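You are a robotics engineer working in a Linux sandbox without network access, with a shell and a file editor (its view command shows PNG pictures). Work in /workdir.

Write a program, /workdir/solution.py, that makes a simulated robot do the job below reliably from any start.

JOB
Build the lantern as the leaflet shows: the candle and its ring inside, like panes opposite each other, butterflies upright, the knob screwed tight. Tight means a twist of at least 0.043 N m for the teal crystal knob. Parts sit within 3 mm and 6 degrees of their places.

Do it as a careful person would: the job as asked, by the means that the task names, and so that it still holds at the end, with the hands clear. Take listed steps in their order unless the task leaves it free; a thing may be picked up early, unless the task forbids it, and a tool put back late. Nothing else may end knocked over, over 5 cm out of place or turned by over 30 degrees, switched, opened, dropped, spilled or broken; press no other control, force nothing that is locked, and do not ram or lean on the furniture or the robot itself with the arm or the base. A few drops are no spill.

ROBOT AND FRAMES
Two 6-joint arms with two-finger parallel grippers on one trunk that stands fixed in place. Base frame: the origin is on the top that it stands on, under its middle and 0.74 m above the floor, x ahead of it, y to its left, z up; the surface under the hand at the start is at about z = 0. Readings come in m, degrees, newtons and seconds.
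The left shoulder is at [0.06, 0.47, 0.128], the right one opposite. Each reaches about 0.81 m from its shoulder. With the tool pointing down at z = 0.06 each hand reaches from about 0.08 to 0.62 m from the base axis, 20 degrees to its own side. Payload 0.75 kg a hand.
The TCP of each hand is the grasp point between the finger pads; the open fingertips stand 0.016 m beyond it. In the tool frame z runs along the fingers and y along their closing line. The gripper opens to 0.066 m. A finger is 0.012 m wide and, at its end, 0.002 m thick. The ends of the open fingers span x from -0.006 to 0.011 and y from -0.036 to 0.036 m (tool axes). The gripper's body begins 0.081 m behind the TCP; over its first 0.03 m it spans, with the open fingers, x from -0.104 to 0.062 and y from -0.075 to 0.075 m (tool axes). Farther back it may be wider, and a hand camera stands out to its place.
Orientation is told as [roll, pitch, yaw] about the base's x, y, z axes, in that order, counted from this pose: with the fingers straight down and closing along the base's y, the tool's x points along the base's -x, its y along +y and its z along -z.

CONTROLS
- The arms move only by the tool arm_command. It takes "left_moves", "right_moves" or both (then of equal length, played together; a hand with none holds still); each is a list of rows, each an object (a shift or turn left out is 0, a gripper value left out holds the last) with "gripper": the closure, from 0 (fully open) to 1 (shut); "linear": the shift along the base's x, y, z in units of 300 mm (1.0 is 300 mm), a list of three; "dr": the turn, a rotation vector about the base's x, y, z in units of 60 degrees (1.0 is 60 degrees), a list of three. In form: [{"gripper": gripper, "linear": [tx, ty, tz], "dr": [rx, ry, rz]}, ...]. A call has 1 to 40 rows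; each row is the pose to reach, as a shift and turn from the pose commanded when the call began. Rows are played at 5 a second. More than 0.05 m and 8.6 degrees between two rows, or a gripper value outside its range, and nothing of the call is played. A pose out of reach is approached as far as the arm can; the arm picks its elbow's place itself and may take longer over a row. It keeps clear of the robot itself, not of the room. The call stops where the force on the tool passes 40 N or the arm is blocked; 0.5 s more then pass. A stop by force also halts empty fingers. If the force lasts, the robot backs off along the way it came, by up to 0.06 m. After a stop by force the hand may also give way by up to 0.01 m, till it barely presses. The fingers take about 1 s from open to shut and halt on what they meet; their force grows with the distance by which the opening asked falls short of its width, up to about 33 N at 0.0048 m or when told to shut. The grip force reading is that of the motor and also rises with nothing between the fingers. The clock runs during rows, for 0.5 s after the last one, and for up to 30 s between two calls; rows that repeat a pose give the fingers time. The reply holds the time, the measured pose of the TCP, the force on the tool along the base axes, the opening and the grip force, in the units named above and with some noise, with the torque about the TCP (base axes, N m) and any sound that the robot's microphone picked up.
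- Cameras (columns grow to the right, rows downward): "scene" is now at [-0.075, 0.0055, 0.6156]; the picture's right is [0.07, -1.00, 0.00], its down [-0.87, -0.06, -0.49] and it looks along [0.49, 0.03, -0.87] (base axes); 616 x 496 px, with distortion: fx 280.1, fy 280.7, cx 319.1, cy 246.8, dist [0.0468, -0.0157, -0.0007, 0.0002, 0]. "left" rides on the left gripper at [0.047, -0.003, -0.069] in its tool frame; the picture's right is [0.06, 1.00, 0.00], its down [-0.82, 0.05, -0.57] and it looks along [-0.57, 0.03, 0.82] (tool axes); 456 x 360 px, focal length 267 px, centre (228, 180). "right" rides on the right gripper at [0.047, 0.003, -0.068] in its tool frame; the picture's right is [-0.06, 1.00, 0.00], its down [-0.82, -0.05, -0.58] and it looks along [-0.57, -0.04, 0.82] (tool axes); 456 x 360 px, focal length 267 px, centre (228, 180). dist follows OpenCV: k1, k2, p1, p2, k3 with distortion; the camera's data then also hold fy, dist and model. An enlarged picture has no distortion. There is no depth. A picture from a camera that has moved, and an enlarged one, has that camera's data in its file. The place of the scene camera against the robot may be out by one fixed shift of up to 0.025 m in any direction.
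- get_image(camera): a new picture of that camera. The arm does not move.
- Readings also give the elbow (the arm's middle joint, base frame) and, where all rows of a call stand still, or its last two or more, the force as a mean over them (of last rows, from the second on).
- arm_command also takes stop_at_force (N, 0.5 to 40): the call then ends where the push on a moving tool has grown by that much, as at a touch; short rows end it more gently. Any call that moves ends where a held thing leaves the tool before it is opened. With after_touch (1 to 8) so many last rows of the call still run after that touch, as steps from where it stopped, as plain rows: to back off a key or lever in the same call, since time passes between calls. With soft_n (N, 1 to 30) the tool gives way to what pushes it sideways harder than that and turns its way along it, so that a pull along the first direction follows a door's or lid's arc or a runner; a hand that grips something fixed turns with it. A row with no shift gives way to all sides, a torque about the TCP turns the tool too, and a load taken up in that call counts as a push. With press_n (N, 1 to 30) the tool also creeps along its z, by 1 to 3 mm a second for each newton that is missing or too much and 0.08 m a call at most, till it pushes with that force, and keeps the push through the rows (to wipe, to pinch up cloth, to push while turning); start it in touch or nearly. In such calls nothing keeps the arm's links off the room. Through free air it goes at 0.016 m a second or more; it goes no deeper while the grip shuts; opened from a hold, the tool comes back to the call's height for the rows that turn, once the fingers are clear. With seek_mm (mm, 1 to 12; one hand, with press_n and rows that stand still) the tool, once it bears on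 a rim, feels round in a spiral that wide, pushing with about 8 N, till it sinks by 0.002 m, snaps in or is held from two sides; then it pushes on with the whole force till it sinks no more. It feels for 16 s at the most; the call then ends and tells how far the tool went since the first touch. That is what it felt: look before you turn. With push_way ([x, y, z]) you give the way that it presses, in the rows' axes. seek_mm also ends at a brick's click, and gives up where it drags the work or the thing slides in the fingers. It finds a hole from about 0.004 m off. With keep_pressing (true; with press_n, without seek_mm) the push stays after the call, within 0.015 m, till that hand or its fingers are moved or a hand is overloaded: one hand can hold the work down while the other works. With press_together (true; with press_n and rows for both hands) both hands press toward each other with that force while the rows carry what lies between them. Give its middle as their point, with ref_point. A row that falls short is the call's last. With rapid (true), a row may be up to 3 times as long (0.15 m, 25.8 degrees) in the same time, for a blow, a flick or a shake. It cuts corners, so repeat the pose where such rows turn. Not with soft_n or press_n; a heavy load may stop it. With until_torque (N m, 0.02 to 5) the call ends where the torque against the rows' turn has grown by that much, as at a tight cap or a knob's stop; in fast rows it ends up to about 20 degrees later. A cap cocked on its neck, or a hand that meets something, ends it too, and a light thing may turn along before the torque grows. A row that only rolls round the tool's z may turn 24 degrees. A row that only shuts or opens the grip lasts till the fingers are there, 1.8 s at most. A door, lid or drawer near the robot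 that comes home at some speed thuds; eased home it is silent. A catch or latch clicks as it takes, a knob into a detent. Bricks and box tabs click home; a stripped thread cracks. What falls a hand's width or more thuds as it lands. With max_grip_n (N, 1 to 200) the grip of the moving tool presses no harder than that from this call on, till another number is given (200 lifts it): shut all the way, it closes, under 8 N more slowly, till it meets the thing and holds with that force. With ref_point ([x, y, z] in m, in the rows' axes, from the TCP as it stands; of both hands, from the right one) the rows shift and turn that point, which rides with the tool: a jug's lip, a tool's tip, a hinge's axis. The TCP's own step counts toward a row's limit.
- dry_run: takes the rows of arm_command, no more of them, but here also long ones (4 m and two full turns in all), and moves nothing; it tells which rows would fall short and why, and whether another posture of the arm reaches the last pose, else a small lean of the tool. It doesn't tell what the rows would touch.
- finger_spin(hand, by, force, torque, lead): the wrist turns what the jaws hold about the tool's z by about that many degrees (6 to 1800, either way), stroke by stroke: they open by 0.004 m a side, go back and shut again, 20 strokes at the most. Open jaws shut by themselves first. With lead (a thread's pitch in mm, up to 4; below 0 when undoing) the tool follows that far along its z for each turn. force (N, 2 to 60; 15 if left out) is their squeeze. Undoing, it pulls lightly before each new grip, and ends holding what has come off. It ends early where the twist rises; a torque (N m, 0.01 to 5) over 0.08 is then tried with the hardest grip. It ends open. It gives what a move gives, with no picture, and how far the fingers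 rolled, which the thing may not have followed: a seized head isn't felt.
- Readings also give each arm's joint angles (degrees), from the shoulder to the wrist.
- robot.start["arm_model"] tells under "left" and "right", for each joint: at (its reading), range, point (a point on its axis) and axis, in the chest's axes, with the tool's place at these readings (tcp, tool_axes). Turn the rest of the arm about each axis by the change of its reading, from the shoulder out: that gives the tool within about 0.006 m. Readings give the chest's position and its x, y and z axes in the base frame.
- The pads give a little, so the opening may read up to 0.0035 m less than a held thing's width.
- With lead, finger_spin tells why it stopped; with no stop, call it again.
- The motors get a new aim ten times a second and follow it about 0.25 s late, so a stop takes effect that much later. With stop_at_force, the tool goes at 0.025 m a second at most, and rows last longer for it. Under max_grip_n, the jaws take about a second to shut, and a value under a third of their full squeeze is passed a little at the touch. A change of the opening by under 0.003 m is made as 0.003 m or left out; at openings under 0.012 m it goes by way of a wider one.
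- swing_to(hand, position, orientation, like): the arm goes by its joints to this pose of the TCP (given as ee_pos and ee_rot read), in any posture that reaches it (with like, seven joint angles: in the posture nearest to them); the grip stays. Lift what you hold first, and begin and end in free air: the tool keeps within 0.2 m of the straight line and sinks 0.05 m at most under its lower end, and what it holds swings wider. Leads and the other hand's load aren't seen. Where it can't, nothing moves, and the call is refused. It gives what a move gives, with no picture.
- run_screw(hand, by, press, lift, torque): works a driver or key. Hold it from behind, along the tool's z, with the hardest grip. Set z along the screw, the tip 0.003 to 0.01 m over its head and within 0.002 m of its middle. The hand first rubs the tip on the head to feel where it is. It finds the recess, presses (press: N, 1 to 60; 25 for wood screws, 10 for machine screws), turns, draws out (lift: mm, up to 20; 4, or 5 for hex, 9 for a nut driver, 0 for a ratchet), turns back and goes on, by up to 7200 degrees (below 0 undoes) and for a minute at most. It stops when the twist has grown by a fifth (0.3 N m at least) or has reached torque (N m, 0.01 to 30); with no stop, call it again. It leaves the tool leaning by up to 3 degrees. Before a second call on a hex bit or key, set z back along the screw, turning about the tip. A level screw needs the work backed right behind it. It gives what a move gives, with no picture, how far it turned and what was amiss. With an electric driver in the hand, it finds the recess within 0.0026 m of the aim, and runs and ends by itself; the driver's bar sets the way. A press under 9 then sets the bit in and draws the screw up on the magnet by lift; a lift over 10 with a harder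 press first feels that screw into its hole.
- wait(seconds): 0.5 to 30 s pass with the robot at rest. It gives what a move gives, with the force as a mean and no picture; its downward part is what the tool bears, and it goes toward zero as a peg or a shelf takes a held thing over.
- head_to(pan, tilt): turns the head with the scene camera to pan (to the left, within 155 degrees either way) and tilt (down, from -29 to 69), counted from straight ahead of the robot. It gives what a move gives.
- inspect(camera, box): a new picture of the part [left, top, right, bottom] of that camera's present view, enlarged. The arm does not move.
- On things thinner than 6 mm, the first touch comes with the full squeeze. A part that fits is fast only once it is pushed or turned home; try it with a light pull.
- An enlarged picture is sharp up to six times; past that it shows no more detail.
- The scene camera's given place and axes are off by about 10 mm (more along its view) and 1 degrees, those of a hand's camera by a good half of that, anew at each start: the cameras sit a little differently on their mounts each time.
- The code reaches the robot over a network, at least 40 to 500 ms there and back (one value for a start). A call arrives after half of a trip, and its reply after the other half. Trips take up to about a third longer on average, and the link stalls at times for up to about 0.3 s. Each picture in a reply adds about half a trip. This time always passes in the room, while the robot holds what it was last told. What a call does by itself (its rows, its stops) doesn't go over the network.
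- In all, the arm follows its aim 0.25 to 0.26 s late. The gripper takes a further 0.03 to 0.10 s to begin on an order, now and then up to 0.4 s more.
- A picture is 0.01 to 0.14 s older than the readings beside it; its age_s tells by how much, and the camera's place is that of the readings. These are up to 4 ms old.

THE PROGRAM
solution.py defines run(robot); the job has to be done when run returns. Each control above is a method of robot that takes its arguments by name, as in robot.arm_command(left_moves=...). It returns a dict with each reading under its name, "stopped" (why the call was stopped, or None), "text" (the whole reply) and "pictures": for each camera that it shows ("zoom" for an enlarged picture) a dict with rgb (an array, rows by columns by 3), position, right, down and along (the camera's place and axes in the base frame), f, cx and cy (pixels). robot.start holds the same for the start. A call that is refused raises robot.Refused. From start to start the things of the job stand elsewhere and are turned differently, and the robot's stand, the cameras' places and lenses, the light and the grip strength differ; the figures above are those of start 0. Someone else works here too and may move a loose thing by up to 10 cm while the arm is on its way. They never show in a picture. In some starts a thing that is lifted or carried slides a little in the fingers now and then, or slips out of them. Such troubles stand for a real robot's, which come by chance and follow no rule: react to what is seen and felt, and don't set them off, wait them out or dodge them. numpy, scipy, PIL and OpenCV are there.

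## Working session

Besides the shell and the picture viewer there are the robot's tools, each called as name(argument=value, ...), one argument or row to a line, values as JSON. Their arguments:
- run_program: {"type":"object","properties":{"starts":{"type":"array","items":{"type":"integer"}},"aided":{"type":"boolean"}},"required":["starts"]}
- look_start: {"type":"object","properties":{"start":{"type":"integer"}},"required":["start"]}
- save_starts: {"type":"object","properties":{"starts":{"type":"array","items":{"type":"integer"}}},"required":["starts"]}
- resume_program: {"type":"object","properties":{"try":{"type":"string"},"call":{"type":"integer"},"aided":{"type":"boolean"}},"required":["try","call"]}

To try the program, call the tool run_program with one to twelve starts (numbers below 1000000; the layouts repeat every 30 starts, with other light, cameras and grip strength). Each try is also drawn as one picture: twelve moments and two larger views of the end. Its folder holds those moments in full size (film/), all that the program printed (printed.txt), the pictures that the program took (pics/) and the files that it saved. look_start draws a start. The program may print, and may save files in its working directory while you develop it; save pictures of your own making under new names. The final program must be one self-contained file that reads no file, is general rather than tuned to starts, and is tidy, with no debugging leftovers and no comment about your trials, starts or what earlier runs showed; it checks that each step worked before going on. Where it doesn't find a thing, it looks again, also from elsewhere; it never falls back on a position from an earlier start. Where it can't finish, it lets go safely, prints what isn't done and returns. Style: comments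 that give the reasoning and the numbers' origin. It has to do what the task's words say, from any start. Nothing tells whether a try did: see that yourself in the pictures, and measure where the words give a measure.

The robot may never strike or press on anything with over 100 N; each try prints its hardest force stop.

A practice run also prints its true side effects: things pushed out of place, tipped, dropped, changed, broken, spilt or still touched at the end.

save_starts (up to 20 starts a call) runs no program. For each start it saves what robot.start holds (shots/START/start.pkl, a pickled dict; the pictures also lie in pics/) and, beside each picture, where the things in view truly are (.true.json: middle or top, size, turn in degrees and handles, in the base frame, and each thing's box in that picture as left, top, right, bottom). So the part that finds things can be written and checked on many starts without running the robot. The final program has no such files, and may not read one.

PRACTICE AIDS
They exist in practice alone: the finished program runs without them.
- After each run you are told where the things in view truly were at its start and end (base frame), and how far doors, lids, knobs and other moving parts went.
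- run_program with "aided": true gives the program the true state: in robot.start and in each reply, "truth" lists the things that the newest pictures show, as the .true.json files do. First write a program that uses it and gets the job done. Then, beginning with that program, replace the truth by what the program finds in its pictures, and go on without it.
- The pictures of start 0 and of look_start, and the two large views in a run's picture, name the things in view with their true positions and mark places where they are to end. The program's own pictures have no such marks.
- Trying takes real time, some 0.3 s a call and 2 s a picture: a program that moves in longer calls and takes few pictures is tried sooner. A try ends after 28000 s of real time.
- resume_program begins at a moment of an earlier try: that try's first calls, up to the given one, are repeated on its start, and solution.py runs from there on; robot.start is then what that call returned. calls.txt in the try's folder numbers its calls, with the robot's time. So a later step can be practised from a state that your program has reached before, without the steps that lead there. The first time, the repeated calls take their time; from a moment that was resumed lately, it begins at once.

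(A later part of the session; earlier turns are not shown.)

```bash
cd /workdir && cat src/c_vision.py src/d_arm.py
```

```text
# --------------------------------------------------------------------------------------- vision

DIRECTIONS = 8  # edge directions told apart in a coarse search


def read_camera(picture):
    camera = shift(*picture['position'])
    axes = np.transpose([picture[axis] for axis in ('right', 'down', 'along')])
    camera[:3, :3] = Rotation.from_matrix(axes).as_matrix()
    return camera


class View:
    """A hand camera's picture, with that arm's joints and the solids of both arms at that moment."""

    def __init__(self, picture, arm, arms):
        self.rgb, self.f = picture['rgb'], picture['f']
        self.centre = np.array([picture['cx'], picture['cy']]) - 0.5  # pixel k spans k to k + 1
        self.size = np.array(self.rgb.shape[1::-1])
        self.arm, self.arms = arm, arms
        self.joints = arm.backward(read_camera(picture) @ inverse(arm.mount))
        self.camera = arm.camera_on(arm.tool_at(self.joints))
        # A root lifts the edges of dark things; the blur calms the grain.
        self.image = cv2.GaussianBlur(16 * np.sqrt(self.rgb.astype(np.float32) + 16), (0, 0), 0.9)
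        self.slope_x, self.slope_y = (cv2.Sobel(self.image, -1, *order, scale=1 / 8) for order in ((1, 0), (0, 1)))
        self.slope = np.sqrt((self.slope_x ** 2 + self.slope_y ** 2).mean(2))
        # The flattest third of a picture shows only grain; an edge stands well above that.
        self.faint = 0.5 + 2.5 * np.percentile(self.slope, 33)
        self.free = None  # see hide()
        self.agreement = None  # see Handler.register()

    @property
    def eye(self):
        return self.camera[:3, 3]

    def project(self, points):
        """Pixels and depths of points."""
        local = (points - self.eye) @ self.camera[:3, :3]
        depth = np.maximum(local[..., Z], 1 * MM)
        return self.centre + self.f * local[..., :2] / depth[..., None], depth

    def hide(self, solids):
        """Notes how far each pixel sees before it meets an arm or one of these solids."""
        free = np.full(self.size[::-1] // 2, 9, np.float32)
        for solid in self.arms + solids:
            pixels = self.project(solid.points)[0] / 2
            (left, top), (right, bottom) = np.clip([pixels.min(0), pixels.max(0) + 1], 0, self.size // 2).astype(int)
            grid = np.mgrid[top:bottom, left:right][::-1].reshape(2, -1).T
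            rays = np.c_[(2 * grid + 0.5 - self.centre) / self.f, np.ones(len(grid))] @ self.camera[:3, :3].T
            patch = free[top:bottom, left:right]
            np.minimum(patch, solid.entry(self.eye, rays).reshape(patch.shape), out=patch)
        free[[0, -1]] = free[:, [0, -1]] = 0
        self.free = cv2.erode(free, np.ones((3, 3))).repeat(2, 0).repeat(2, 1)

    def index(self, pixels):
        """Flat indices of pixels; those outside the picture go to its border, which sees nothing."""
        whole = np.clip(pixels + 0.5, 0, self.size - 1).astype(np.int32)
        return whole[..., Y] * self.size[X] + whole[..., X]

    def sees(self, points):
        pixels, depth = self.project(points)
        return self.free.ravel()[self.index(pixels)] > depth - 8 * MM

    def colours(self, points):
        """The colours at those of the points that are in view."""
        return self.rgb.reshape(-1, 3)[self.index(self.project(points[self.sees(points)])[0])]

    def edge_maps(self, slack):
        """For each direction, how surely an edge runs within slack pixels, less what clutter gives."""
        doubled = np.arctan2(2 * (self.slope_x * self.slope_y).sum(2), (self.slope_x ** 2 - self.slope_y ** 2).sum(2))
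        rows, columns = np.indices(doubled.shape, np.float32)
        across, down = np.cos(doubled / 2), np.sin(doubled / 2)
        sure = self.slope ** 2 / (self.slope ** 2 + np.float32(self.faint) ** 2 * 2)
        for side in (1, -1):
            sure *= self.slope >= cv2.remap(self.slope, columns + side * across, rows + side * down, cv2.INTER_LINEAR)
        disc = cv2.getStructuringElement(cv2.MORPH_ELLIPSE, (2 * slack + 1,) * 2)
        maps = []
        for k in range(DIRECTIONS):
            aligned = ((1 + np.cos(doubled - np.float32(2 * np.pi * k / DIRECTIONS))) / 2) ** 4
            near = cv2.GaussianBlur(cv2.dilate(sure * aligned, disc), (0, 0), slack / 2)
            maps.append(near - 0.6 * cv2.blur(near, (12 * slack + 1,) * 2))
        return np.array(maps).reshape(DIRECTIONS, -1)

    def outline(self, points, tangents):
        """Pixels, depths and the unit normals in the picture of edge points."""
        pixels, depth = self.project(points)
        run = self.project(points + 0.1 * MM * tangents)[0] - pixels
        return pixels, depth, np.c_[-run[:, Y], run[:, X]] / (np.linalg.norm(run, axis=1, keepdims=True) + 1e-9)

    def nearest_edges(self, pixels, normals, reach):
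        """How far along each normal the likeliest edge lies, and how sure it is (0 to 1)."""
        steps = np.arange(-2 * reach, 2 * reach + 0.1, 0.5)
        spots = (pixels[:, None] + normals[:, None] * steps[:, None]).astype(np.float32)
        slope_x, slope_y = (cv2.remap(slope, spots, None, cv2.INTER_CUBIC) for slope in (self.slope_x, self.slope_y))
        nx, ny = normals.T[:, :, None, None]
        across = np.sqrt(((slope_x * nx + slope_y * ny) ** 2).mean(2))
        along = np.sqrt(((slope_x * ny - slope_y * nx) ** 2).mean(2))[:, 1:-1]
        before, here, after = across[:, :-2], across[:, 1:-1], across[:, 2:]
        strength = np.maximum(here - along, 0) * (here > before) * (here >= after)
        best = np.arange(len(pixels)), (np.sqrt(strength) * np.exp(-0.5 * (steps[1:-1] / reach) ** 2)).argmax(1)
        vertex = (after - before)[best] / (2 * np.maximum((2 * here - before - after)[best], 1e-6))
        sure = strength[best] ** 2 / (strength[best] ** 2 + (self.faint / 2) ** 2)
        return steps[1:-1][best[1]] + 0.5 * np.clip(vertex, -1, 1), sure


def scan(shape, poses, shifts, view, slack):
    """Scores each pose, moved by each of the shifts, by how much of its outline lies near edges."""
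    middles = np.array([shape.middle(pose) for pose in poses])
    centres, distances = view.project(middles)
    maps = view.edge_maps(int(np.clip(slack * view.f / np.median(distances) + 0.5, 1, 6)))
    scores = []
    for pose, middle, centre, distance in zip(poses, middles, centres, distances):
        points, tangents = shape.edges(pose, view.eye)
        few = slice(None, None, len(points) // 70 + 1)
        pixels, depth, normals = view.outline(points[few], tangents[few])
        direction = np.round(np.arctan2(normals[:, Y], normals[:, X]) / np.pi * DIRECTIONS).astype(int)
        # A short shift of the thing moves each point's picture in inverse proportion to its depth.
        moves = view.project(middle + shifts)[0] - centre
        index = view.index(pixels + moves[:, None] * (distance / depth)[:, None])
        seen = view.free.ravel()[index] > depth - 8 * MM
        # The added count keeps a pose that hardly shows from winning by chance.
        scores.append((maps[direction % DIRECTIONS, index] * seen).sum(1) / (seen.sum(1) + 20))
    return np.array(scores)


def fit(shape, pose, views, frame, spread, reach=2 * MM):
    """Draws a pose onto the edges in the views. Returns it with the share of its outline that is met.

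    spread is how far the pose may be expected to shift along, and turn about, the frame's axes.
    Several views may disagree a little, or two from nearly the same side would make up a depth.
    """
    def posed(change):
        return frame @ motion(change * spread) @ inverse(frame) @ pose

    change = np.zeros(6)
    for width in (reach, reach, reach / 2, 0.5 * MM, 0.5 * MM):
        current = posed(change)
        nudges = [posed(change + nudge) @ inverse(current) for nudge in 0.01 * np.eye(6)]
        found = []
        for view, which in zip(views, np.eye(len(views)) * (len(views) > 1)):
            points, tangents = shape.edges(current, view.eye)
            shown = view.sees(points)
            if shown.sum() < 8:
                continue
            pixels, depth, normals = view.outline(points[shown], tangents[shown])
            scale = view.f / np.median(depth)
            offsets, sure = view.nearest_edges(pixels, normals, max(width * scale, 1.2))
            rates = [((view.project(apply(nudge, points[shown]))[0] - pixels) * normals).sum(1) / 0.01
                     for nudge in nudges]
            # Each view may show the thing 0.5 mm aside and 2 % too large or small.
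            own = np.c_[0.5 * MM * scale * normals, 0.02 * ((pixels - pixels.mean(0)) * normals).sum(1)]
            rows = np.c_[np.transpose(rates), np.kron(which, own), offsets]
            # An edge is placed to a third of a pixel, and the shapes are true to a quarter of a mm.
            found.append(np.c_[rows / np.hypot(0.35, width / 2 * scale), sure])
        if not found:
            return pose, 0.0
        found = np.vstack(found)
        rates, offsets, sure = found[:, :-2], found[:, -2], found[:, -1]
        so_far = np.r_[change, np.zeros(3 * len(views))]
        step = np.zeros(len(so_far))
        for _ in range(6):
            # Neighbouring points err alike, so four of them count as one; outliers fade (Cauchy).
            weighted = rates.T * sure / 4 / (1 + (offsets - rates @ step) ** 2)
            step = np.linalg.solve(weighted @ rates + np.eye(len(step)), weighted @ offsets - so_far)
        change = change + step[:6]
    met = sure * (np.abs(offsets - rates @ step) < 2.5)
    return posed(change), met.sum() / (len(met) + 8)


def grid(half, pitch, first=(1, 0, 0), second=(0, 1, 0)):
    """Shifts that cover a square, spanned by two directions."""
    steps = np.arange(-round(half / pitch), round(half / pitch) + 1) * pitch
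    return np.array(list(itertools.product(steps, steps))) @ np.array([first, second], float)


# ----------------------------------------------------------------------------------------- arms

# Links, from robot.start["arm_model"]. The elbow sits 59.55 mm ahead of the upper arm's axis.
UPPER_ARM, UPPER_BEND = np.hypot(0.05955, 0.3), np.arctan2(0.05955, 0.3)
FOREARM, WRIST_TO_TCP = 0.3, 0.1998
# Waist, shoulder, elbow, forearm roll, wrist pitch, wrist roll. Narrower than the joints' ranges: a
# stretched arm reads nearly the 40 N that stop a call, one folded by 153 degrees is halted by its own
# foot, and a straight wrist is a singularity.
LOWEST = np.array([-110, -45, 38, -150, 14, -170]) * DEG
HIGHEST = np.array([110, 66, 149, 150, 122, 170]) * DEG
FULLY_OPEN = 66 * MM
# The joints' stiffness in N m a radian, as usual for this make of arm; it gives the 0.56 N/mm measured at the tool.
STIFFNESS = np.array([43, 265, 227, 10, 37, 10])

# The hand in tool axes (mm), from pictures of one hand by the other. All but the fingers, which
# have to work close to things, are drawn 5 mm too large.
FINGERS = {side: hull(*(oblong(width, thickness, z, y=side * (inside + thickness / 2))
                        for width, thickness, z, inside in ((12, 2, 16, 0), (58, 24, -25, 1),
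                                                            (50, 29, -42, 2), (46, 27, -80, 3))), spacing=6 * MM)
           for side in (1, -1)}
HAND = [block(68, 160, -108, -75, x=-1), block(40, 30, -99, -65, x=47), block(90, 58, -143, -87, x=-78),
        block(70, 50, -135, -100, x=-11), rod(90, -230, -125, sides=8, spacing=15 * MM)]
FOREARM_LINK = rod(70, -30, 330, sides=6, spacing=20 * MM)

# How wrong the readings may be, as spreads: six joint offsets, the sag of shoulder and elbow under
# their load, the pose of the arm's foot and that of the camera on the hand.
ERROR_SPREAD = np.r_[[1.5 * DEG] * 6, [2 * DEG] * 2, [7 * MM] * 3, [0.7 * DEG] * 3, [5 * MM] * 3, [0.5 * DEG] * 3]


def weight_on(joints):
    """The arm's weight about the shoulder and the elbow, in kg m, by rough link masses."""
    _, shoulder, elbow, roll, pitch, _ = joints
    slope = shoulder + elbow
    hand = np.sin(slope) * np.cos(pitch) + np.cos(slope) * np.sin(pitch) * np.cos(roll)
    about_elbow = 1.3 * FOREARM * np.sin(slope) + 0.08 * hand
    return np.array([about_elbow + 2.2 * UPPER_ARM * np.sin(shoulder + UPPER_BEND), about_elbow])


class Arm:
    """One arm with its gripper and camera. Poses going in and out are true ones, not readings."""

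    def __init__(self, robot, side, readings):
        self.robot, self.side, self.readings = robot, side, readings
        self.sign = 1 if side == 'left' else -1
        self.shoulder = shift(0.06, 0.47 * self.sign, 0.128)
        self.rest = shift(0.27, 0.34 * self.sign, 0.28) @ pointing(-30 * DEG * self.sign, 0)
        self.commanded = self.read_pose()
        picture = readings['pictures'][side]
        self.mount = inverse(self.commanded) @ read_camera(picture)
        self.focal_length, self.picture_size = picture['f'], np.array(picture['rgb'].shape[1::-1])
        self.errors = np.zeros(len(ERROR_SPREAD))
        self.learnt_lag = np.zeros((2, 6))  # for each joint, when rising and when falling
        self.other = None  # the other arm
        self.span = 0.0  # the width of what the fingers last went round
        self.load = None  # the thing in the hand
        self.in_hand = None  # its pose in tool axes

    def reading(self, name):
        return self.readings[f'{self.side}_{name}']

    def read_pose(self):
        pose = shift(*self.reading('ee_pos'))
        pose[:3, :3] = Rotation.from_euler('xyz', self.reading('ee_rot'), degrees=True).as_matrix()
        return pose @ pointing(0, 0)

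    def elbow_at(self, joints):
        return self.shoulder @ turn(Z, joints[0]) @ turn(Y, joints[1]) @ shift(0.05955, 0, 0.3) @ turn(Y, joints[2])

    def forward(self, joints):
        """The tool's pose on a flawless arm."""
        return (self.elbow_at(joints) @ shift(z=FOREARM) @ turn(Z, joints[3]) @ turn(Y, joints[4])
                @ turn(Z, joints[5]) @ shift(z=WRIST_TO_TCP))

    def backward(self, pose):
        """The joints of a flawless arm, elbow up; a pose out of reach gives a straight arm."""
        x, y, z = apply(pose, (0, 0, -WRIST_TO_TCP)) - self.shoulder[:3, 3]
        cosine = (x * x + y * y + z * z - UPPER_ARM ** 2 - FOREARM ** 2) / (2 * UPPER_ARM * FOREARM)
        bend = np.arccos(np.clip(cosine, -1, 1))
        waist, elbow = np.arctan2(y, x), bend + UPPER_BEND
        shoulder = (np.arctan2(np.hypot(x, y), z) - UPPER_BEND
                    - np.arctan2(FOREARM * np.sin(bend), UPPER_ARM + FOREARM * np.cos(bend)))
        wrist = turn(Y, -shoulder - elbow) @ turn(Z, -waist) @ pose
        return np.array([waist, shoulder, elbow, np.arctan2(wrist[Y, Z], wrist[X, Z]),
                         np.arccos(np.clip(wrist[Z, Z], -1, 1)), np.arctan2(wrist[Z, Y], -wrist[Z, X])])

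    @property
    def joints(self):
        """The joint readings, worked back from the tool's pose, which is read more finely."""
        return self.backward(self.read_pose())

    def misreading(self, joints):
        return self.errors[:6] + np.r_[0, self.errors[6:8] * weight_on(joints), 0, 0, 0]

    def tool_at(self, joints):
        foot = self.shoulder @ motion(self.errors[8:14]) @ inverse(self.shoulder)
        return foot @ self.forward(joints + self.misreading(joints))

    def joints_for(self, tool):
        true = self.backward(self.shoulder @ inverse(self.shoulder @ motion(self.errors[8:14])) @ tool)
        return true - self.misreading(true - self.misreading(true))

    @property
    def tool(self):
        return self.tool_at(self.joints)

    @property
    def held(self):
        """The pose of the load."""
        return self.tool @ self.in_hand

    def camera_on(self, tool):
        return tool @ self.mount @ motion(self.errors[14:])

    @staticmethod
    def allows(joints, grace=0.0):
        """Within limits, and not leaning out to the wall, which it meets 130 mm beside its shoulder."""
        leans_out = -0.3 * np.sin(joints[1]) * abs(np.sin(joints[0]))
        return bool(((joints > LOWEST - grace) & (joints < HIGHEST + grace)).all()
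                    and leans_out < 90 * MM + 0.1 * grace)

    def reaches(self, tool):
        return self.allows(self.joints_for(tool))

    def bearing(self, point):
        """The yaw at which the arm faces a point."""
        return np.arctan2(point[Y] - self.shoulder[Y, 3], point[X] - self.shoulder[X, 3])

    def eased(self, tool):
        """The pose itself or, if it is a little out of reach, leaning by as little as brings it within."""
        pivot = shift(*tool[:3, 3]) @ turn(Z, self.bearing(tool[:3, 3]))
        leaning = (pivot @ turn(Y, -lean * DEG) @ inverse(pivot) @ tool for lean in range(10))
        return next((pose for pose in leaning if self.allows(self.joints_for(pose), -6 * DEG)), tool)

    def solids(self, joints=None, opening=None, loaded=False):
        """Fingers, hand and forearm in that posture (or as they are), with the load if asked."""
        joints = self.joints if joints is None else joints
        opening = self.reading('opening') if opening is None else opening
        tool = self.tool_at(joints)
        solids = [finger.at(tool @ shift(y=side * opening / 2)) for side, finger in FINGERS.items()]
        solids += [solid.at(tool) for solid in HAND] + [FOREARM_LINK.at(self.elbow_at(joints))]
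        # A load may have slid down in the fingers by 3 cm unnoticed.
        return solids + [solid for slid in (0, -30 * MM) if loaded and self.load
                         for solid in self.load.shape.at(raised(tool @ self.in_hand, slid))]

    def settle(self):
        """Rows count from the commanded pose, which no reading tells; a swing on the spot makes it known."""
        self.commanded = self.read_pose()
        with contextlib.suppress(self.robot.Refused):
            self.readings.update(self.robot.swing_to(hand=self.side, position=self.reading('ee_pos'),
                                                     orientation=self.reading('ee_rot'),
                                                     like=self.reading('joint angles')))

    def play(self, poses, opening=None, **options):
        """Commands these poses in turn. Returns why the arm stopped short, or None."""
        rows = []
        for pose in poses:
            rows += straight(rows[-1] if rows else self.commanded, pose, 48 * MM, 8.4 * DEG)
        # Twenty rows turn by less than half a circle, so their rotation vectors stay unambiguous.
        for first in range(0, len(rows), 20):
            steps = [difference(self.commanded, pose) for pose in rows[first:first + 20]]
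            grip = {} if opening is None else {'gripper': float(np.clip(1 - opening / FULLY_OPEN, 0, 1))}
            moves = [dict(linear=(step[:3] / 0.3).tolist(), dr=(step[3:] / (60 * DEG)).tolist(), **grip)
                     for step in steps]
            reply = self.robot.arm_command(**{f'{self.side}_moves': moves}, **options)
            self.commanded = rows[first:first + 20][-1]
            self.readings.update(reply)
            if reply['stopped'] or 'out of reach' in reply['text']:
                # Either one changes the commanded poses by centimetres, a stop those of both arms.
                self.settle()
                self.other.settle()
                return reply['stopped'] or 'fell short of its aim'
        return None

    def move(self, poses, opening=None, **options):
        stopped = self.play(poses, opening, **options)
        if stopped:
            raise Trouble(f'the {self.side} arm {stopped}')

    def lag(self, joints, way):
        """How far each joint comes to rest above its command, having moved that way (1 up, -1 down).

        Friction holds a joint short of its command. At the shoulder it cancels the arm's weight on
        the way forward and adds to it on the way back, by as much as 20 mm at the tool.
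        """
        rising = np.array([-0.22, 0, -0.25, -0.3, -0.4, -0.3]) * DEG
        falling = np.array([0.22, 0.9 + 2.2 * weight_on(joints)[0], 0.9, 0.3, 0.4, 0.3]) * DEG
        return (1 + way) / 2 * (rising + self.learnt_lag[0]) + (1 - way) / 2 * (falling + self.learnt_lag[1])

    def follow(self, postures, free=True, opening=None):
        """Moves through these joint readings. A move that ends in free air refines the lags."""
        ways = np.clip(np.diff([self.joints, *postures], axis=0) / (0.08 * DEG), -1, 1)
        poses = [self.forward(joints - self.lag(joints, way)) for joints, way in zip(postures, ways)]
        self.move(poses + poses[-1:] * 3, opening)  # the arm creeps on for another 0.6 s
        if free:
            miss = np.clip(self.joints - postures[-1], -0.8 * DEG, 0.8 * DEG)
            self.learnt_lag += 0.6 * miss * np.clip([1 + ways[-1], 1 - ways[-1]], 0, 1)
            self.learnt_lag = np.clip(self.learnt_lag, -1.5 * DEG, 1.5 * DEG)

    def line(self, goal, pace=20 * MM, **options):
        """Moves the tool straight to a pose, by `pace` in each row."""
        postures = [self.joints_for(tool) for tool in straight(self.tool, goal, pace)]
        if not all(self.allows(joints, 8 * DEG) for joints in postures):
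            raise Trouble(f'the {self.side} arm cannot go there in a straight line')
        self.follow(postures, **options)

    def line_up(self, goal, back, within, tip=np.eye(4)):
        """Comes up to 4 mm short of a goal from the side `back`, until a tip (in tool axes) is in line.

        Only a run-up from the same side leaves the joints' friction as it will be for the rest of
        the way. Tells whether the tool got there; what holds it back must not be learnt as lag.
        """
        learnt, held_back = self.learnt_lag.copy(), 0
        for attempt in range(10):
            for short in (10 * MM, 4 * MM):
                self.line(shift(*(short * back)) @ goal, 10 * MM)
            miss = difference(goal @ tip, self.tool @ tip)[:3]
            if miss @ back > 7 * MM:
                held_back += 1
            elif np.linalg.norm(np.cross(miss, back)) < within * 1.17 ** attempt:
                return True
            if held_back == 3:
                break
        self.learnt_lag = learnt
        return False

    def nudge(self, way):
        """A short step onward; it leaves the joints' friction as it is, and so keeps the line best."""
        step = self.joints_for(shift(*way) @ self.tool) - self.joints_for(self.tool)
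        self.move([self.forward(self.backward(self.commanded) + step)] * 4)

    def press(self, force):
        """Pushes straight down for a moment. Merely aiming lower would also push sideways, by two fifths."""
        aim, joints = self.commanded, self.backward(self.commanded)
        levers = np.array([self.forward(joints + nudge)[Z, 3] - aim[Z, 3] for nudge in 1e-4 * np.eye(6)]) / 1e-4
        self.move([self.forward(joints - force * levers / STIFFNESS)] * 4 + [aim] * 2)

    def grip(self, opening, force=200):
        """Opens or shuts the fingers, and returns the opening they came to."""
        if self.play([self.commanded], opening, max_grip_n=force):
            self.move([self.commanded], opening, max_grip_n=force)  # a stop has halted the fingers too
        return self.reading('opening')

    def roll(self, angle, pitch=0.0, **options):
        """Rolls the hand clockwise about the fingers' axis, advancing by `pitch` in a turn."""
        steps = np.linspace(0, angle, int(abs(angle) / (8 * DEG)) + 2)[1:]
        return self.play([self.commanded @ turn(Z, step) @ shift(z=pitch * step / (2 * np.pi)) for step in steps],
                         **options)

    def twist(self, angle, pitch):
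        """Follows a thread. Returns the angle turned, and whether it ended at a firm stop.

        The stop is set at nearly twice the 0.043 N m that count as tight. At about the same twist
        the pads ride over the knob's corners, which is told as the knob leaving the tool.
        """
        before = self.joints[5]
        stopped = self.roll(angle, pitch, until_torque=0.08)
        if stopped and 'torque' not in stopped and 'left the tool' not in stopped:
            raise Trouble(f'the {self.side} arm {stopped}')
        return self.joints[5] - before, bool(stopped)

    def photograph(self, points=None):
        """A picture, enlarged as far as still shows the points."""
        camera, size = self.camera_on(self.tool), self.picture_size
        if points is not None:
            local = apply(inverse(camera), points)
            pixels = np.clip(size / 2 + self.focal_length * local[:, :2] / np.maximum(local[:, 2:], 10 * MM), 0, size)
            half = size / 2 * max(*np.ptp(pixels, axis=0) / size, 0.2)
            if half[X] < 0.48 * size[X]:
                middle = np.clip((pixels.min(0) + pixels.max(0)) / 2, half, size - half)
                box = np.clip([middle - half, middle + half], 0, size).ravel().tolist()
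                return self.robot.inspect(camera=self.side, box=box)['pictures']['zoom']
        return self.robot.get_image(camera=self.side)['pictures'][self.side]
```

```bash
cd /workdir && cat src/e_bench.py
```

```text
# ------------------------------------------------------------------------------------ the bench

TABLE = block(1000, 1400, -50, 0, x=250, spacing=1.0)
MAST = hull(circle(100, 0, 8), circle(100, 90, 8), oblong(200, 100, 700, x=-70), spacing=20 * MM)
FEET = [rod(width, 0, height, sides=8, spacing=20 * MM).at(shift(0.06, y))
        for y in (0.47, -0.47) for width, height in ((215, 25), (145, 160))]
# Until things are found, all below the posts' tips (147 mm) and an uncalibrated arm's error is taken as full.
UNKNOWN = block(1000, 1400, -50, 175, x=250, spacing=1.0)
# The leaflet leans back by 30 degrees, from just behind the board's far edge. In the board's axes.
LEAFLET = hull(oblong(200, 600, 0, x=262, y=20), oblong(50, 600, 275, x=337, y=20), spacing=20 * MM)
NEAREST_BOARD = shift(0.21)  # a board can lie no nearer than against the mast
TRAVEL_GAP = 15 * MM  # covers how far an arm strays from its path on the move
ABOVE_FINGERS = 14 * DEG  # things are looked at this far above the picture's middle, clear of the fingers


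class Thing:
    """Something on the bench. `on` is the board, rack or base that carries it."""

    def __init__(self, shape):
        self.shape, self.pose, self.on = shape, None, None
        self.lost = True  # not found yet, or no longer at its pose
        self.slot = None  # the rack that it was last taken from, and its pose there

    @property
    def name(self):
        return self.shape.name

    @property
    def middle(self):
        return self.shape.middle(self.pose)


def around(shape, pose, margin):
    """Points that enclose a thing with a margin."""
    points = np.vstack([solid.points[::3] for solid in shape.at(pose)])
    return np.vstack([points + margin * way for way in np.r_[np.eye(3), -np.eye(3)]])


def shortest_way(places, free):
    """The indices of a way from the first place to the second, or None. A leg is tested only when its turn comes."""
    lengths = np.linalg.norm(places[:, None] - places, axis=2)
    queue, reached = [(0, 0, [0])], set()
    while queue:
        _, length, way = heapq.heappop(queue)
        if way[-1] not in reached and (len(way) == 1 or free(*way[-2:])):
            if way[-1] == 1:
                return way
            reached.add(way[-1])
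            for k, onward in enumerate(length + lengths[way[-1]]):
                heapq.heappush(queue, (onward + lengths[k, 1], onward, way + [k]))
    return None


class Bench:
    """Keeps track of where things are, and moves the arms about without touching them."""

    def __init__(self, robot):
        readings = dict(robot.start)
        self.arms = [Arm(robot, side, readings) for side in ('left', 'right')]
        self.arms[1].other, self.arms[0].other = self.arms
        self.board, self.base = Thing(BOARD), Thing(BASE)
        self.things = [self.board, self.base]
        self.surveyed = False
        self.chance = np.random.default_rng(0)

    def riders(self, thing):
        return [rider for rider in self.things if rider.on is thing]

    def place(self, thing, pose):
        """Notes a new pose, for the thing and all that is fitted to it."""
        for rider in self.riders(thing):
            self.place(rider, pose @ inverse(thing.pose) @ rider.pose)
        thing.pose, thing.lost = pose, False

    def look_of(self, thing):
        """The shape of a thing together with what is fitted to it."""
        parts = [(part.shape, inverse(thing.pose) @ part.pose) for part in self.riders(thing)]
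        return assembly(thing.shape, parts) if parts else thing.shape

    def solids(self, but=()):
        """The solids of the things at rest."""
        but = [*but, *(arm.load for arm in self.arms)]
        known = [thing for thing in self.things if not thing.lost and thing not in but]
        return [MAST, *FEET] + [solid for thing in known for solid in thing.shape.at(thing.pose)]

    def leaflet(self):
        return LEAFLET.at(NEAREST_BOARD if self.board.pose is None else self.board.pose)

    def obstacles(self, but=()):
        return self.solids(but) + [self.leaflet(), TABLE if self.surveyed else UNKNOWN]

    # ---- travel

    def route(self, arm, goal, obstacles, opening):
        """Postures that lead to the goal joints with room to spare, or None.

        The way may go over stations: first the natural ones, up and back from both its ends, then
        more and more random ones.
        """
        def room(joints):
            return gap(arm.solids(joints, opening, loaded=True), obstacles, TRAVEL_GAP)

        def roomy(joints):
            # Only near its two ends may the way be as tight as it is there.
            needed = min(TRAVEL_GAP, *(tight + 50 * MM * np.abs(joints - end)[:3].max() for end, tight in ends))
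            return arm.allows(joints, grace) and room(joints) >= needed

        def leg(first, last):
            # At the arm's full reach, 4 degrees of waist or shoulder are one row's 48 mm.
            count = int(max(np.abs(stations[last] - stations[first]) / DEG / (4, 4, 6, 8, 8, 8))) + 1
            return np.linspace(stations[first], stations[last], count + 1)[1:]

        stations = [arm.joints, goal]
        # The arm may be outside its limits, as it can be at the start; then it must only get no farther out.
        grace = next(excess for excess in itertools.count(0, DEG) if arm.allows(stations[0], excess)) + 4 * DEG
        ends = [(joints, room(joints) - 2 * MM) for joints in stations]
        free = functools.cache(lambda first, last: all(map(roomy, leg(first, last))))
        options = [arm.joints_for(arm.rest)]
        for joints in stations:
            options += [arm.joints_for(raised(arm.tool_at(joints), rise * MM) @ shift(z=-back * MM))
                        for rise, back in ((30, 0), (70, 0), (130, 0), (0, 50), (50, 50), (110, 70))]
            options += [joints + np.array([0, -back, fold, 0, 0, 0]) * DEG for back, fold in ((15, 0), (30, 15))]
        for count in (0, 15, 40, 100):
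            centres = [*self.chance.choice(stations, 2 * count), *stations[:2] * count]
            options += [self.chance.normal(centre, self.chance.uniform(3, 20) * DEG) for centre in centres]
            stations, options = stations + [joints for joints in options if arm.allows(joints) and roomy(joints)], []
            way = shortest_way(np.array(stations) * (2, 2, 1.5, 1, 1, 0.5), free)
            if way:
                return [joints for pair in zip(way, way[1:]) for joints in leg(*pair)]
        return None

    def travel(self, arm, tool, opening=None):
        """Takes the hand to a pose through free air, first sending the other arm off if need be."""
        other, goal, widest = arm.other, arm.joints_for(tool), max(opening or 0, arm.reading('opening'))
        taken = gap(arm.solids(goal, widest, loaded=True), other.solids(loaded=True)) < 8 * MM
        postures = None if taken else self.route(arm, goal, self.obstacles() + other.solids(loaded=True), widest)
        if postures:
            arm.follow(postures, opening=opening)
        elif tool is not arm.rest and not self.resting(other) and not other.load:
            self.send_to_rest(other)
            self.travel(arm, tool, opening)
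        else:
            raise NoWay(f'there is no free way for the {arm.side} arm')

    @staticmethod
    def resting(arm):
        return apart(arm.tool, arm.rest)[0] < 40 * MM

    def send_to_rest(self, arm):
        if not self.resting(arm):
            self.travel(arm, arm.rest)

    def make_room(self, arm, needed):
        """Sends the other arm to rest if it is close to the solids that this one will need."""
        if gap(needed, arm.other.solids(loaded=True)) < 25 * MM:
            with contextlib.suppress(NoWay):
                self.send_to_rest(arm.other)

    # ---- looking

    def viewpoints(self, arm, target, distances, tilts):
        """Tool poses within reach from which the camera sees a point, with the lines of sight."""
        for yaw, tilt, distance in itertools.product(range(-160, 161, 20), tilts, distances):
            attitude = pointing(arm.bearing(target) + yaw * DEG, tilt * DEG)
            camera = arm.camera_on(attitude)
            sight = camera[:3, :3] @ (0, -np.sin(ABOVE_FINGERS), np.cos(ABOVE_FINGERS))
            tool = shift(*(target - distance * sight - camera[:3, 3])) @ attitude
            if arm.reaches(tool):
                yield tool, sight, distance

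    def go_and_look(self, arms, target, distances, dislike, keep_off=()):
        """Takes one of the arms to the free viewpoint least disliked, counting the way there too."""
        options = []
        for arm in arms:
            joints = arm.joints
            for tool, sight, distance in self.viewpoints(arm, target, distances, range(-35, 56, 15)):
                way = np.abs(arm.joints_for(tool) - joints).max()
                options.append((dislike(sight, distance) + 0.15 * way, arm, tool))
        obstacles = self.obstacles() + list(keep_off)
        for _, arm, tool in sorted(options, key=lambda option: option[0]):
            if gap(arm.solids(arm.joints_for(tool), FULLY_OPEN), obstacles) > 20 * MM:
                with contextlib.suppress(NoWay):
                    self.travel(arm, tool, FULLY_OPEN)
                    return arm
        raise NoWay('there is no free place to look from')

    def view(self, arm, points=None):
        return View(arm.photograph(points), arm, [solid for each in self.arms for solid in each.solids()])

    def look_down(self, target, distance, points=None, unlike=()):
        """A view from above with an empty hand; from another side than the views `unlike`."""
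        def dislike(sight, away):
            hidden = any(solid.entry(target - away * sight, sight[None])[0] < away - 30 * MM for solid in solids)
            return (np.arccos(-sight[Z]) + 4 * abs(away - distance) + hidden
                    + 3 * sum(max(35 * DEG - angle_between(sight, target - view.eye), 0) for view in unlike))

        solids = self.solids()
        arm = self.go_and_look([arm for arm in self.arms if not arm.load], target,
                               distance * np.array([0.85, 1, 1.25, 1.6]), dislike)
        sight_line = hull(target + grid(40 * MM, 40 * MM), [arm.camera_on(arm.tool)[:3, 3]], spacing=20 * MM)
        self.make_room(arm, [sight_line])
        return self.view(arm, points)

    def look_across(self, arm, key_points, points, keep_off, unlike=()):
        """A view, from the side and past the other hand, of the key points of its work."""
        def dislike(sight, away):
            eye = target - away * sight
            hidden = np.min([solid.entry(eye, key_points - eye) for solid in solids], axis=0) < 0.97
            edge_on = 0 if unlike else (1 - spreads[0] / spreads[1]) * abs(unit(sight[:2]) @ axes[:, 1])
            alike = sum(max(60 * DEG - angle_between(sight * (1, 1, 0), (target - view.eye) * (1, 1, 0)), 0)
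                        for view in unlike)
            # A little chance keeps a second try from repeating the first one's mistake.
            return (2 * hidden.mean() + abs(np.arcsin(-sight[Z]) - 25 * DEG) + 3 * away + edge_on ** 2 + 2 * alike
                    + self.chance.uniform(0, 0.15))

        target, solids = key_points.mean(0), self.solids() + arm.other.solids()
        spreads, axes = np.linalg.eigh(np.cov(key_points[:, :2].T))
        self.go_and_look([arm], target, (0.22, 0.27, 0.33), dislike, keep_off)
        return self.view(arm, points)
```

```bash
cd /workdir && cat src/f_find.py
```

```text
# ------------------------------------------------------------------------- calibrating, finding

# Spreads for fit(), in level axes about a thing's middle.
ANYHOW = np.r_[[4 * MM] * 3, 4 * DEG, 4 * DEG, 8 * DEG]
LEANING = np.r_[4 * MM, 4 * MM, 1 * MM, 5 * DEG, 5 * DEG, 8 * DEG]
LEVEL = np.r_[4 * MM, 4 * MM, 0.4 * MM, 0.2 * DEG, 0.2 * DEG, 8 * DEG]
SEEN = 0.55  # things in plain view meet 0.7 to 0.9 of their outline, chance fits under 0.45
CLEARLY = 0.06  # so much more of its outline has to be met before a thing is believed to have moved
# Points whose views cover the part of the bench that the hands can reach, the middle first.
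LOOKOUTS = [(0.30, -0.02), (0.42, -0.10), (0.40, -0.33), (0.27, -0.37), (0.16, -0.28), (0.07, -0.20), (0.18, -0.12),
            (0.16, 0.05), (0.04, 0.18), (0.16, 0.22), (0.28, 0.30), (0.40, 0.22)]
BENCH_MIDDLE, BENCH_REACH = np.array([0.27, 0, 0]), 0.48
TILE = 44 * MM  # within this a thing's picture keeps its form, so that scan() need only shift it


def peaks(scores, poses, shifts, count):
    """The best-scoring poses of a scan, without their close neighbours."""
    best = []
    for k in np.argsort(-scores.max(1))[:20 * count]:
        pose = shift(*shifts[scores[k].argmax()]) @ poses[k]
        if len(best) < count and all((apart(pose, earlier) > (8 * MM, 25 * DEG)).any() for earlier in best):
            best.append(pose)
    return best


def best_of(fits):
    return max(fits, key=lambda pair: pair[1], default=(None, 0))


def nearest_twin(shape, pose, reference):
    return min(shape.twins(pose), key=lambda twin: apart(twin, reference)[1])


class Sighting:
    """Where 24 points on the edges of a thing showed in a view."""

    def __init__(self, thing, shape, seen_at, view):
        seen_at = nearest_twin(shape, seen_at, thing.pose)
        points, tangents = shape.edges(seen_at, view.eye)
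        shown = np.flatnonzero(view.sees(points))
        shown = shown[np.linspace(0, len(shown) - 1, 24).astype(int)]
        self.thing, self.view, self.points = thing, view, apply(inverse(seen_at), points[shown])
        self.pixels, _, self.normals = view.outline(points[shown], tangents[shown])

    def misses(self):
        """How many pixels off those edges the present calibration puts the points."""
        view, arm = self.view, self.view.arm
        local = apply(inverse(arm.camera_on(arm.tool_at(view.joints))) @ self.thing.pose, self.points)
        return ((view.centre + view.f * local[:, :2] / local[:, 2:] - self.pixels) * self.normals).sum(1)


class Finder(Bench):
    """Finds things with the hand cameras."""

    def __init__(self, robot):
        super().__init__(robot)
        self.candle, self.ring, self.roof, self.knob = (Thing(shape) for shape in (CANDLE, RING, ROOF, KNOB))
        self.posts, self.panes = ([Thing(shape) for _ in SLOTS] for shape in (POST, PANE))
        self.racks = [Thing(POST_RACK), Thing(PANE_RACK)]
        self.things += [self.candle, self.ring, *self.posts, *self.panes, self.roof, self.knob, *self.racks]
        self.sightings = []

    # ---- calibration

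    def spot_base(self, view, near, reach):
        """The base's pose as a camera sees it whose own pose is still off by centimetres, or None."""
        view.hide([])
        poses = [shift(*(near + tile)) @ shift(z=lift * MM) @ turn(Z, yaw * DEG)
                 for tile in grid(reach, TILE) for lift in (-16, 0, 16, 32) for yaw in range(0, 90, 6)]
        shifts = grid(TILE / 2, 4 * MM)
        fits = []
        for pose in peaks(scan(BASE, poses, shifts, view, 3 * MM), poses, shifts, 8):
            for width in (5 * MM, 2 * MM):
                pose, share = fit(BASE, pose, [view], shift(*BASE.middle(pose)), 3 * ANYHOW, width)
            fits.append((pose, share))
        pose, share = best_of(fits)
        return pose if share > 0.68 else None  # the roof, as wide but without a cup, gets up to 0.6

    def find_base_roughly(self):
        for x, y in LOOKOUTS:
            target = np.array([x, y, 0])
            pose = self.spot_base(self.look_down(target, 0.33), target, 4 * TILE)
            if pose is not None:
                self.place(self.base, pose)
                return
        raise Trouble('the base is nowhere to be seen')

    def sight_base(self, arm, count):
        """Pictures of the base from postures as unlike each other as possible."""
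        obstacles, target = self.obstacles(), self.base.middle
        postures = np.array([arm.joints_for(tool) for tool, _, _ in
                             self.viewpoints(arm, target, (0.2, 0.25, 0.3, 0.35), range(-50, 21, 10))])
        postures = postures[[gap(arm.solids(joints, FULLY_OPEN), obstacles) > 20 * MM for joints in postures]]
        chosen = [self.chance.integers(len(postures))]
        while len(chosen) < count:
            unlike = np.linalg.norm((postures[:, None] - postures[chosen]) * (3, 3, 3, 2, 2, 1), axis=2)
            chosen.append(unlike.min(1).argmax())
        self.send_to_rest(arm.other)
        sightings = []
        for joints in sorted(postures[chosen], key=lambda joints: joints[5]):
            self.travel(arm, arm.tool_at(joints), FULLY_OPEN)
            view = self.view(arm, around(BASE, self.base.pose, 35 * MM))
            pose = self.spot_base(view, target * (1, 1, 0), TILE)
            if pose is not None:
                sightings.append(Sighting(self.base, BASE, pose, view))
        return sightings

    def adjust(self, sightings):
        """Fits both arms' errors and the places of the things sighted; returns each sighting's miss in pixels."""
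        def misses(values):
            for arm, errors in zip(self.arms, values[:unknowns].reshape(2, -1)):
                arm.errors = errors * ERROR_SPREAD
            for thing, (x, y, yaw) in zip(things, values[unknowns:].reshape(-1, 3)):
                thing.pose = shift(x, y, BOARD_TOP if thing is self.base else 0) @ turn(Z, yaw)
            return np.array([sighting.misses() for sighting in sightings])

        things, unknowns = list({sighting.thing: None for sighting in sightings}), 2 * len(ERROR_SPREAD)
        values = np.concatenate([arm.errors / ERROR_SPREAD for arm in self.arms]
                                + [(*thing.pose[:2, 3], heading(thing.pose)) for thing in things])
        trust = 1
        for tolerated in (8, 3, 1, 1):
            # A point is good to 0.6 pixels. Sightings that stay far off are given less and less weight.
            values = least_squares(lambda v: np.r_[(misses(v) * trust).ravel() / 0.6, v[:unknowns]], values,
                                   x_scale='jac', max_nfev=4).x
            miss = np.sqrt((misses(values) ** 2).mean(1))
            trust = 1 / (1 + (miss[:, None] / tolerated) ** 2)
        return miss

    def calibrate(self):
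        """Finds the base and calibrates the arms on it; 7 views give 42 numbers for each arm's 20 errors."""
        for arm in self.arms:
            arm.errors = np.zeros(len(ERROR_SPREAD))
        self.find_base_roughly()
        self.sightings = [sighting for arm in self.arms for sighting in self.sight_base(arm, 7)]
        misses = self.adjust(self.sightings) if self.sightings else []
        agreeing = [sighting.view.arm for sighting, miss in zip(self.sightings, misses) if miss < 1.5]
        if min(agreeing.count(arm) for arm in self.arms) < 5:
            raise Trouble('the sightings of the base do not agree')

    # ---- finding

    def screen(self, thing, view):
        """Lets the leaflet and all other things hide what lies behind them; returns the things' solids."""
        others = self.solids(but=[thing, *self.riders(thing)])
        view.hide(others + [self.leaflet()])
        return others

    def candidates(self, thing, attitude, view, centre, reach):
        """Poses, with their shares, at which the view may show a loose thing within reach of a point."""
        def shows(spot):
            if angle_between(view.eye - spot, UP) > 45 * DEG and reach:
                return False
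            colours = np.vstack([view.colours(spot + shifts + (0, 0, z * MM)) for z in (20, 55)])
            return (shape.colour(colours).sum() if shape.colour else len(colours)) > 8

        def levels(spot):
            over = [top.high[Z] * (top.distance(spot + shifts + (0, 0, top.high[Z] - 4 * MM)) < 0) for top in tops]
            return np.unique(np.max(over, axis=0))

        def coloured(pose):
            passed = shape.colour(view.colours(apply(pose, shape.swatch))) if shape.colour else np.ones(1)
            return min(1, 2 * passed.sum() / (len(passed) + 1))

        shape, others = self.look_of(thing), self.screen(thing, view)
        # Only what has fallen may lie on the base or on a rack.
        tops = [self.board] if thing.pose is None else [self.board, self.base, *self.racks]
        tops = [top.shape.at(top.pose)[0] for top in tops if top is not thing]
        # A broad thing is sought in steps twice as coarse. Turns go by two steps at its rim.
        tile = TILE * (2 if shape.points[:, X].max() > TILE else 1)
        pitch, shifts = tile / 12, grid(tile / 2, tile / 12)
        span = 2 * np.pi / (shape.folds if attitude is UPRIGHT else 1)
        yaws = np.linspace(0, span, int(span * shape.radius / (2 * pitch)) + 1, endpoint=False)
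        poses = [shift(spot[X], spot[Y], level) @ turn(Z, yaw) @ attitude
                 for spot in centre * (1, 1, 0) + grid(reach, tile) if shows(spot)
                 for level in levels(spot) for yaw in yaws]
        guesses = peaks(scan(shape, poses, shifts, view, 0.7 * pitch), poses, shifts, 6) if poses else []
        fits = [self.refine(shape, guess, view) for guess in guesses]
        fits = [(pose, share * coloured(pose)) for pose, share in fits]
        return [(pose, share) for pose, share in fits if share > 0.8 * SEEN and gap(shape.at(pose), others) > -5 * MM]

    @staticmethod
    def refine(shape, pose, view):
        """Fits a thing at rest: level on the top under it, unless it clearly leans, as over an edge."""
        level = fit(shape, pose, [view], shift(*shape.middle(pose)), LEVEL, 3 * MM)
        leaning = fit(shape, level[0], [view], shift(*shape.middle(pose)), LEANING, 3 * MM)
        return leaning if leaning[1] > level[1] + CLEARLY else level

    def look_closely(self, thing, attitudes, guess):
        """The pose near a guess that two close views from different sides agree on, or None."""
        shape, views, poses = self.look_of(thing), [], []
        for _ in range(2):
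            views.append(self.look_down(shape.middle(guess), 0.27, around(shape, guess, 30 * MM), views))
            found = [pose for attitude in attitudes
                     for pose, _ in self.candidates(thing, attitude, views[-1], shape.middle(guess), 0)]
            if not found:
                return None
            poses += found
        fits = [[self.refine(shape, pose, view) for view in views] for pose in poses]
        pose, share = best_of((first[0], (first[1] + second[1]) / 2) for first, second in fits
                              if apart(first[0], second[0])[0] < 8 * MM)
        # Any two parallel edges, as of the board, meet more than half of a post's outline.
        return pose if share > SEEN * (1.25 if thing.shape is POST else 1) else None

    def confirm(self, thing, views, centre, reach):
        """Follows up what the views suggest within reach of a point. Tells whether the thing was found."""
        shape = thing.shape
        propped = [] if thing.pose is None else PROPPED.get(shape, [])
        for attitudes in ([attitude, *propped] for attitude in ATTITUDES[shape]):
            guesses = [guess for attitude, view in itertools.product(attitudes, views)
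                       for guess in self.candidates(thing, attitude, view, centre, reach)]
            for _ in range(3):
                if guesses:
                    guess = best_of(guesses)[0]
                    pose = self.look_closely(thing, attitudes, guess)
                    if pose is not None:
                        self.place(thing, pose if thing.pose is None else nearest_twin(shape, pose, thing.pose))
                        return True
                    guesses = [pair for pair in guesses
                               if np.linalg.norm(shape.middle(pair[0]) - shape.middle(guess)) > 25 * MM]
        return False

    def overview(self):
        """Views of the whole bench; no two rounds are alike, so the fingers hide other places."""
        views = []
        for spot in LOOKOUTS:
            with contextlib.suppress(NoWay):  # while one hand is full, the other cannot look everywhere
                views.append(self.look_down(np.r_[spot + self.chance.uniform(-25, 25, 2) * MM, 0], 0.33))
        return views

    def lay_out(self, board):
        """Notes the racks where the kit has them on its board, with posts and panes 13 and 18 mm deep in them."""
        self.board.pose = board
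        for rack, y in zip(self.racks, (125, -155)):
            rack.pose, rack.on = board @ shift(50 * MM, y * MM, BOARD_TOP), self.board
        for rack, parts, floor in zip(self.racks, (self.posts, self.panes), (9, 6)):
            for part, x in zip(parts, SLOTS):
                part.pose, part.on = rack.pose @ shift(x * MM, 0, floor * MM) @ turn(Z, np.pi / 2), rack

    def find_board(self, views):
        """Finds the board, which faces the robot. Its edges carry the calibration out over the whole bench."""
        for view in views:
            view.hide(BASE.at(self.base.pose) + [MAST])
        self.lay_out(NEAREST_BOARD)
        shape, shifts = self.look_of(self.board), grid(TILE, 7 * MM)
        poses = [shift(*(BENCH_MIDDLE + tile)) @ turn(Z, yaw * DEG)
                 for tile in grid(4 * TILE, 2 * TILE) for yaw in np.arange(-15, 16, 1.5)]
        scores = sum(scan(shape, poses, shifts, view, 5 * MM) for view in views[::2])
        pose, _ = best_of(fit(shape, pose, views, shift(*pose[:3, 3]), LEVEL * (1, 1, 0, 0, 0, 1), 5 * MM)
                          for pose in peaks(scores, poses, shifts, 4))
        self.place(self.board, pose)
        sightings = list(self.sightings)
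        for view in views:
            view.hide(self.solids(but=[self.board, *self.racks]))
            seen_at, share = fit(shape, pose, [view], shift(*view.eye), np.r_[[3 * MM] * 3, [0.5 * DEG] * 3], 4 * MM)
            if share > SEEN:
                sightings.append(Sighting(self.board, shape, seen_at, view))
        if len(sightings) < len(self.sightings) + len(views) / 2:
            raise Trouble('the sightings of the board do not agree')
        self.adjust(sightings)
        self.lay_out(self.board.pose)
        for view in views:
            view.camera = view.arm.camera_on(view.arm.tool_at(view.joints))

    def sort_panes(self, views):
        """Above its butterfly a pane is grey, so the two panes that are least red there are the teal ones."""
        def redness(pane):
            colours = np.vstack([view.colours(apply(pane.pose, PANE.swatch)) for view in views
                                 if abs(apply(inverse(pane.pose), view.eye)[Y]) > 60 * MM] + [np.empty((0, 3))])
            if not len(colours):
                raise Trouble('the face of a pane was not in view')
            return np.median(colours[:, 0] / (colours[:, 1] + 1.0))

        views = views + [self.look_down(self.panes[k].middle, 0.27) for k in (0, -1)]
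        for view in views:
            view.hide(self.solids())
        for k, pane in enumerate(sorted(self.panes, key=redness)):
            pane.shape = PANE if k < 2 else BUTTERFLY

    def survey(self):
        """Finds the board and the parts. A part that it misses is searched for when its turn comes."""
        views = self.overview()
        self.find_board(views)
        self.sort_panes(views)
        for thing in (self.roof, self.candle, self.ring, self.knob):
            self.confirm(thing, views, BENCH_MIDDLE, BENCH_REACH)
        self.surveyed = True

    def search(self, thing):
        """Finds a lost thing: first around its last place, if it had one, then anywhere."""
        for arm in self.arms:
            if arm.load:
                with contextlib.suppress(NoWay):
                    self.send_to_rest(arm)  # it would keep the other from looking straight down
        views = []
        while thing.pose is not None and len(views) < 3:
            views.append(self.look_down(thing.middle * (1, 1, 0), 0.33, unlike=views))
        if not (views and self.confirm(thing, views, thing.middle, 0.15)
                or self.confirm(thing, self.overview(), BENCH_MIDDLE, BENCH_REACH)):
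            raise Trouble(f'the {thing.name} is nowhere to be seen')
```

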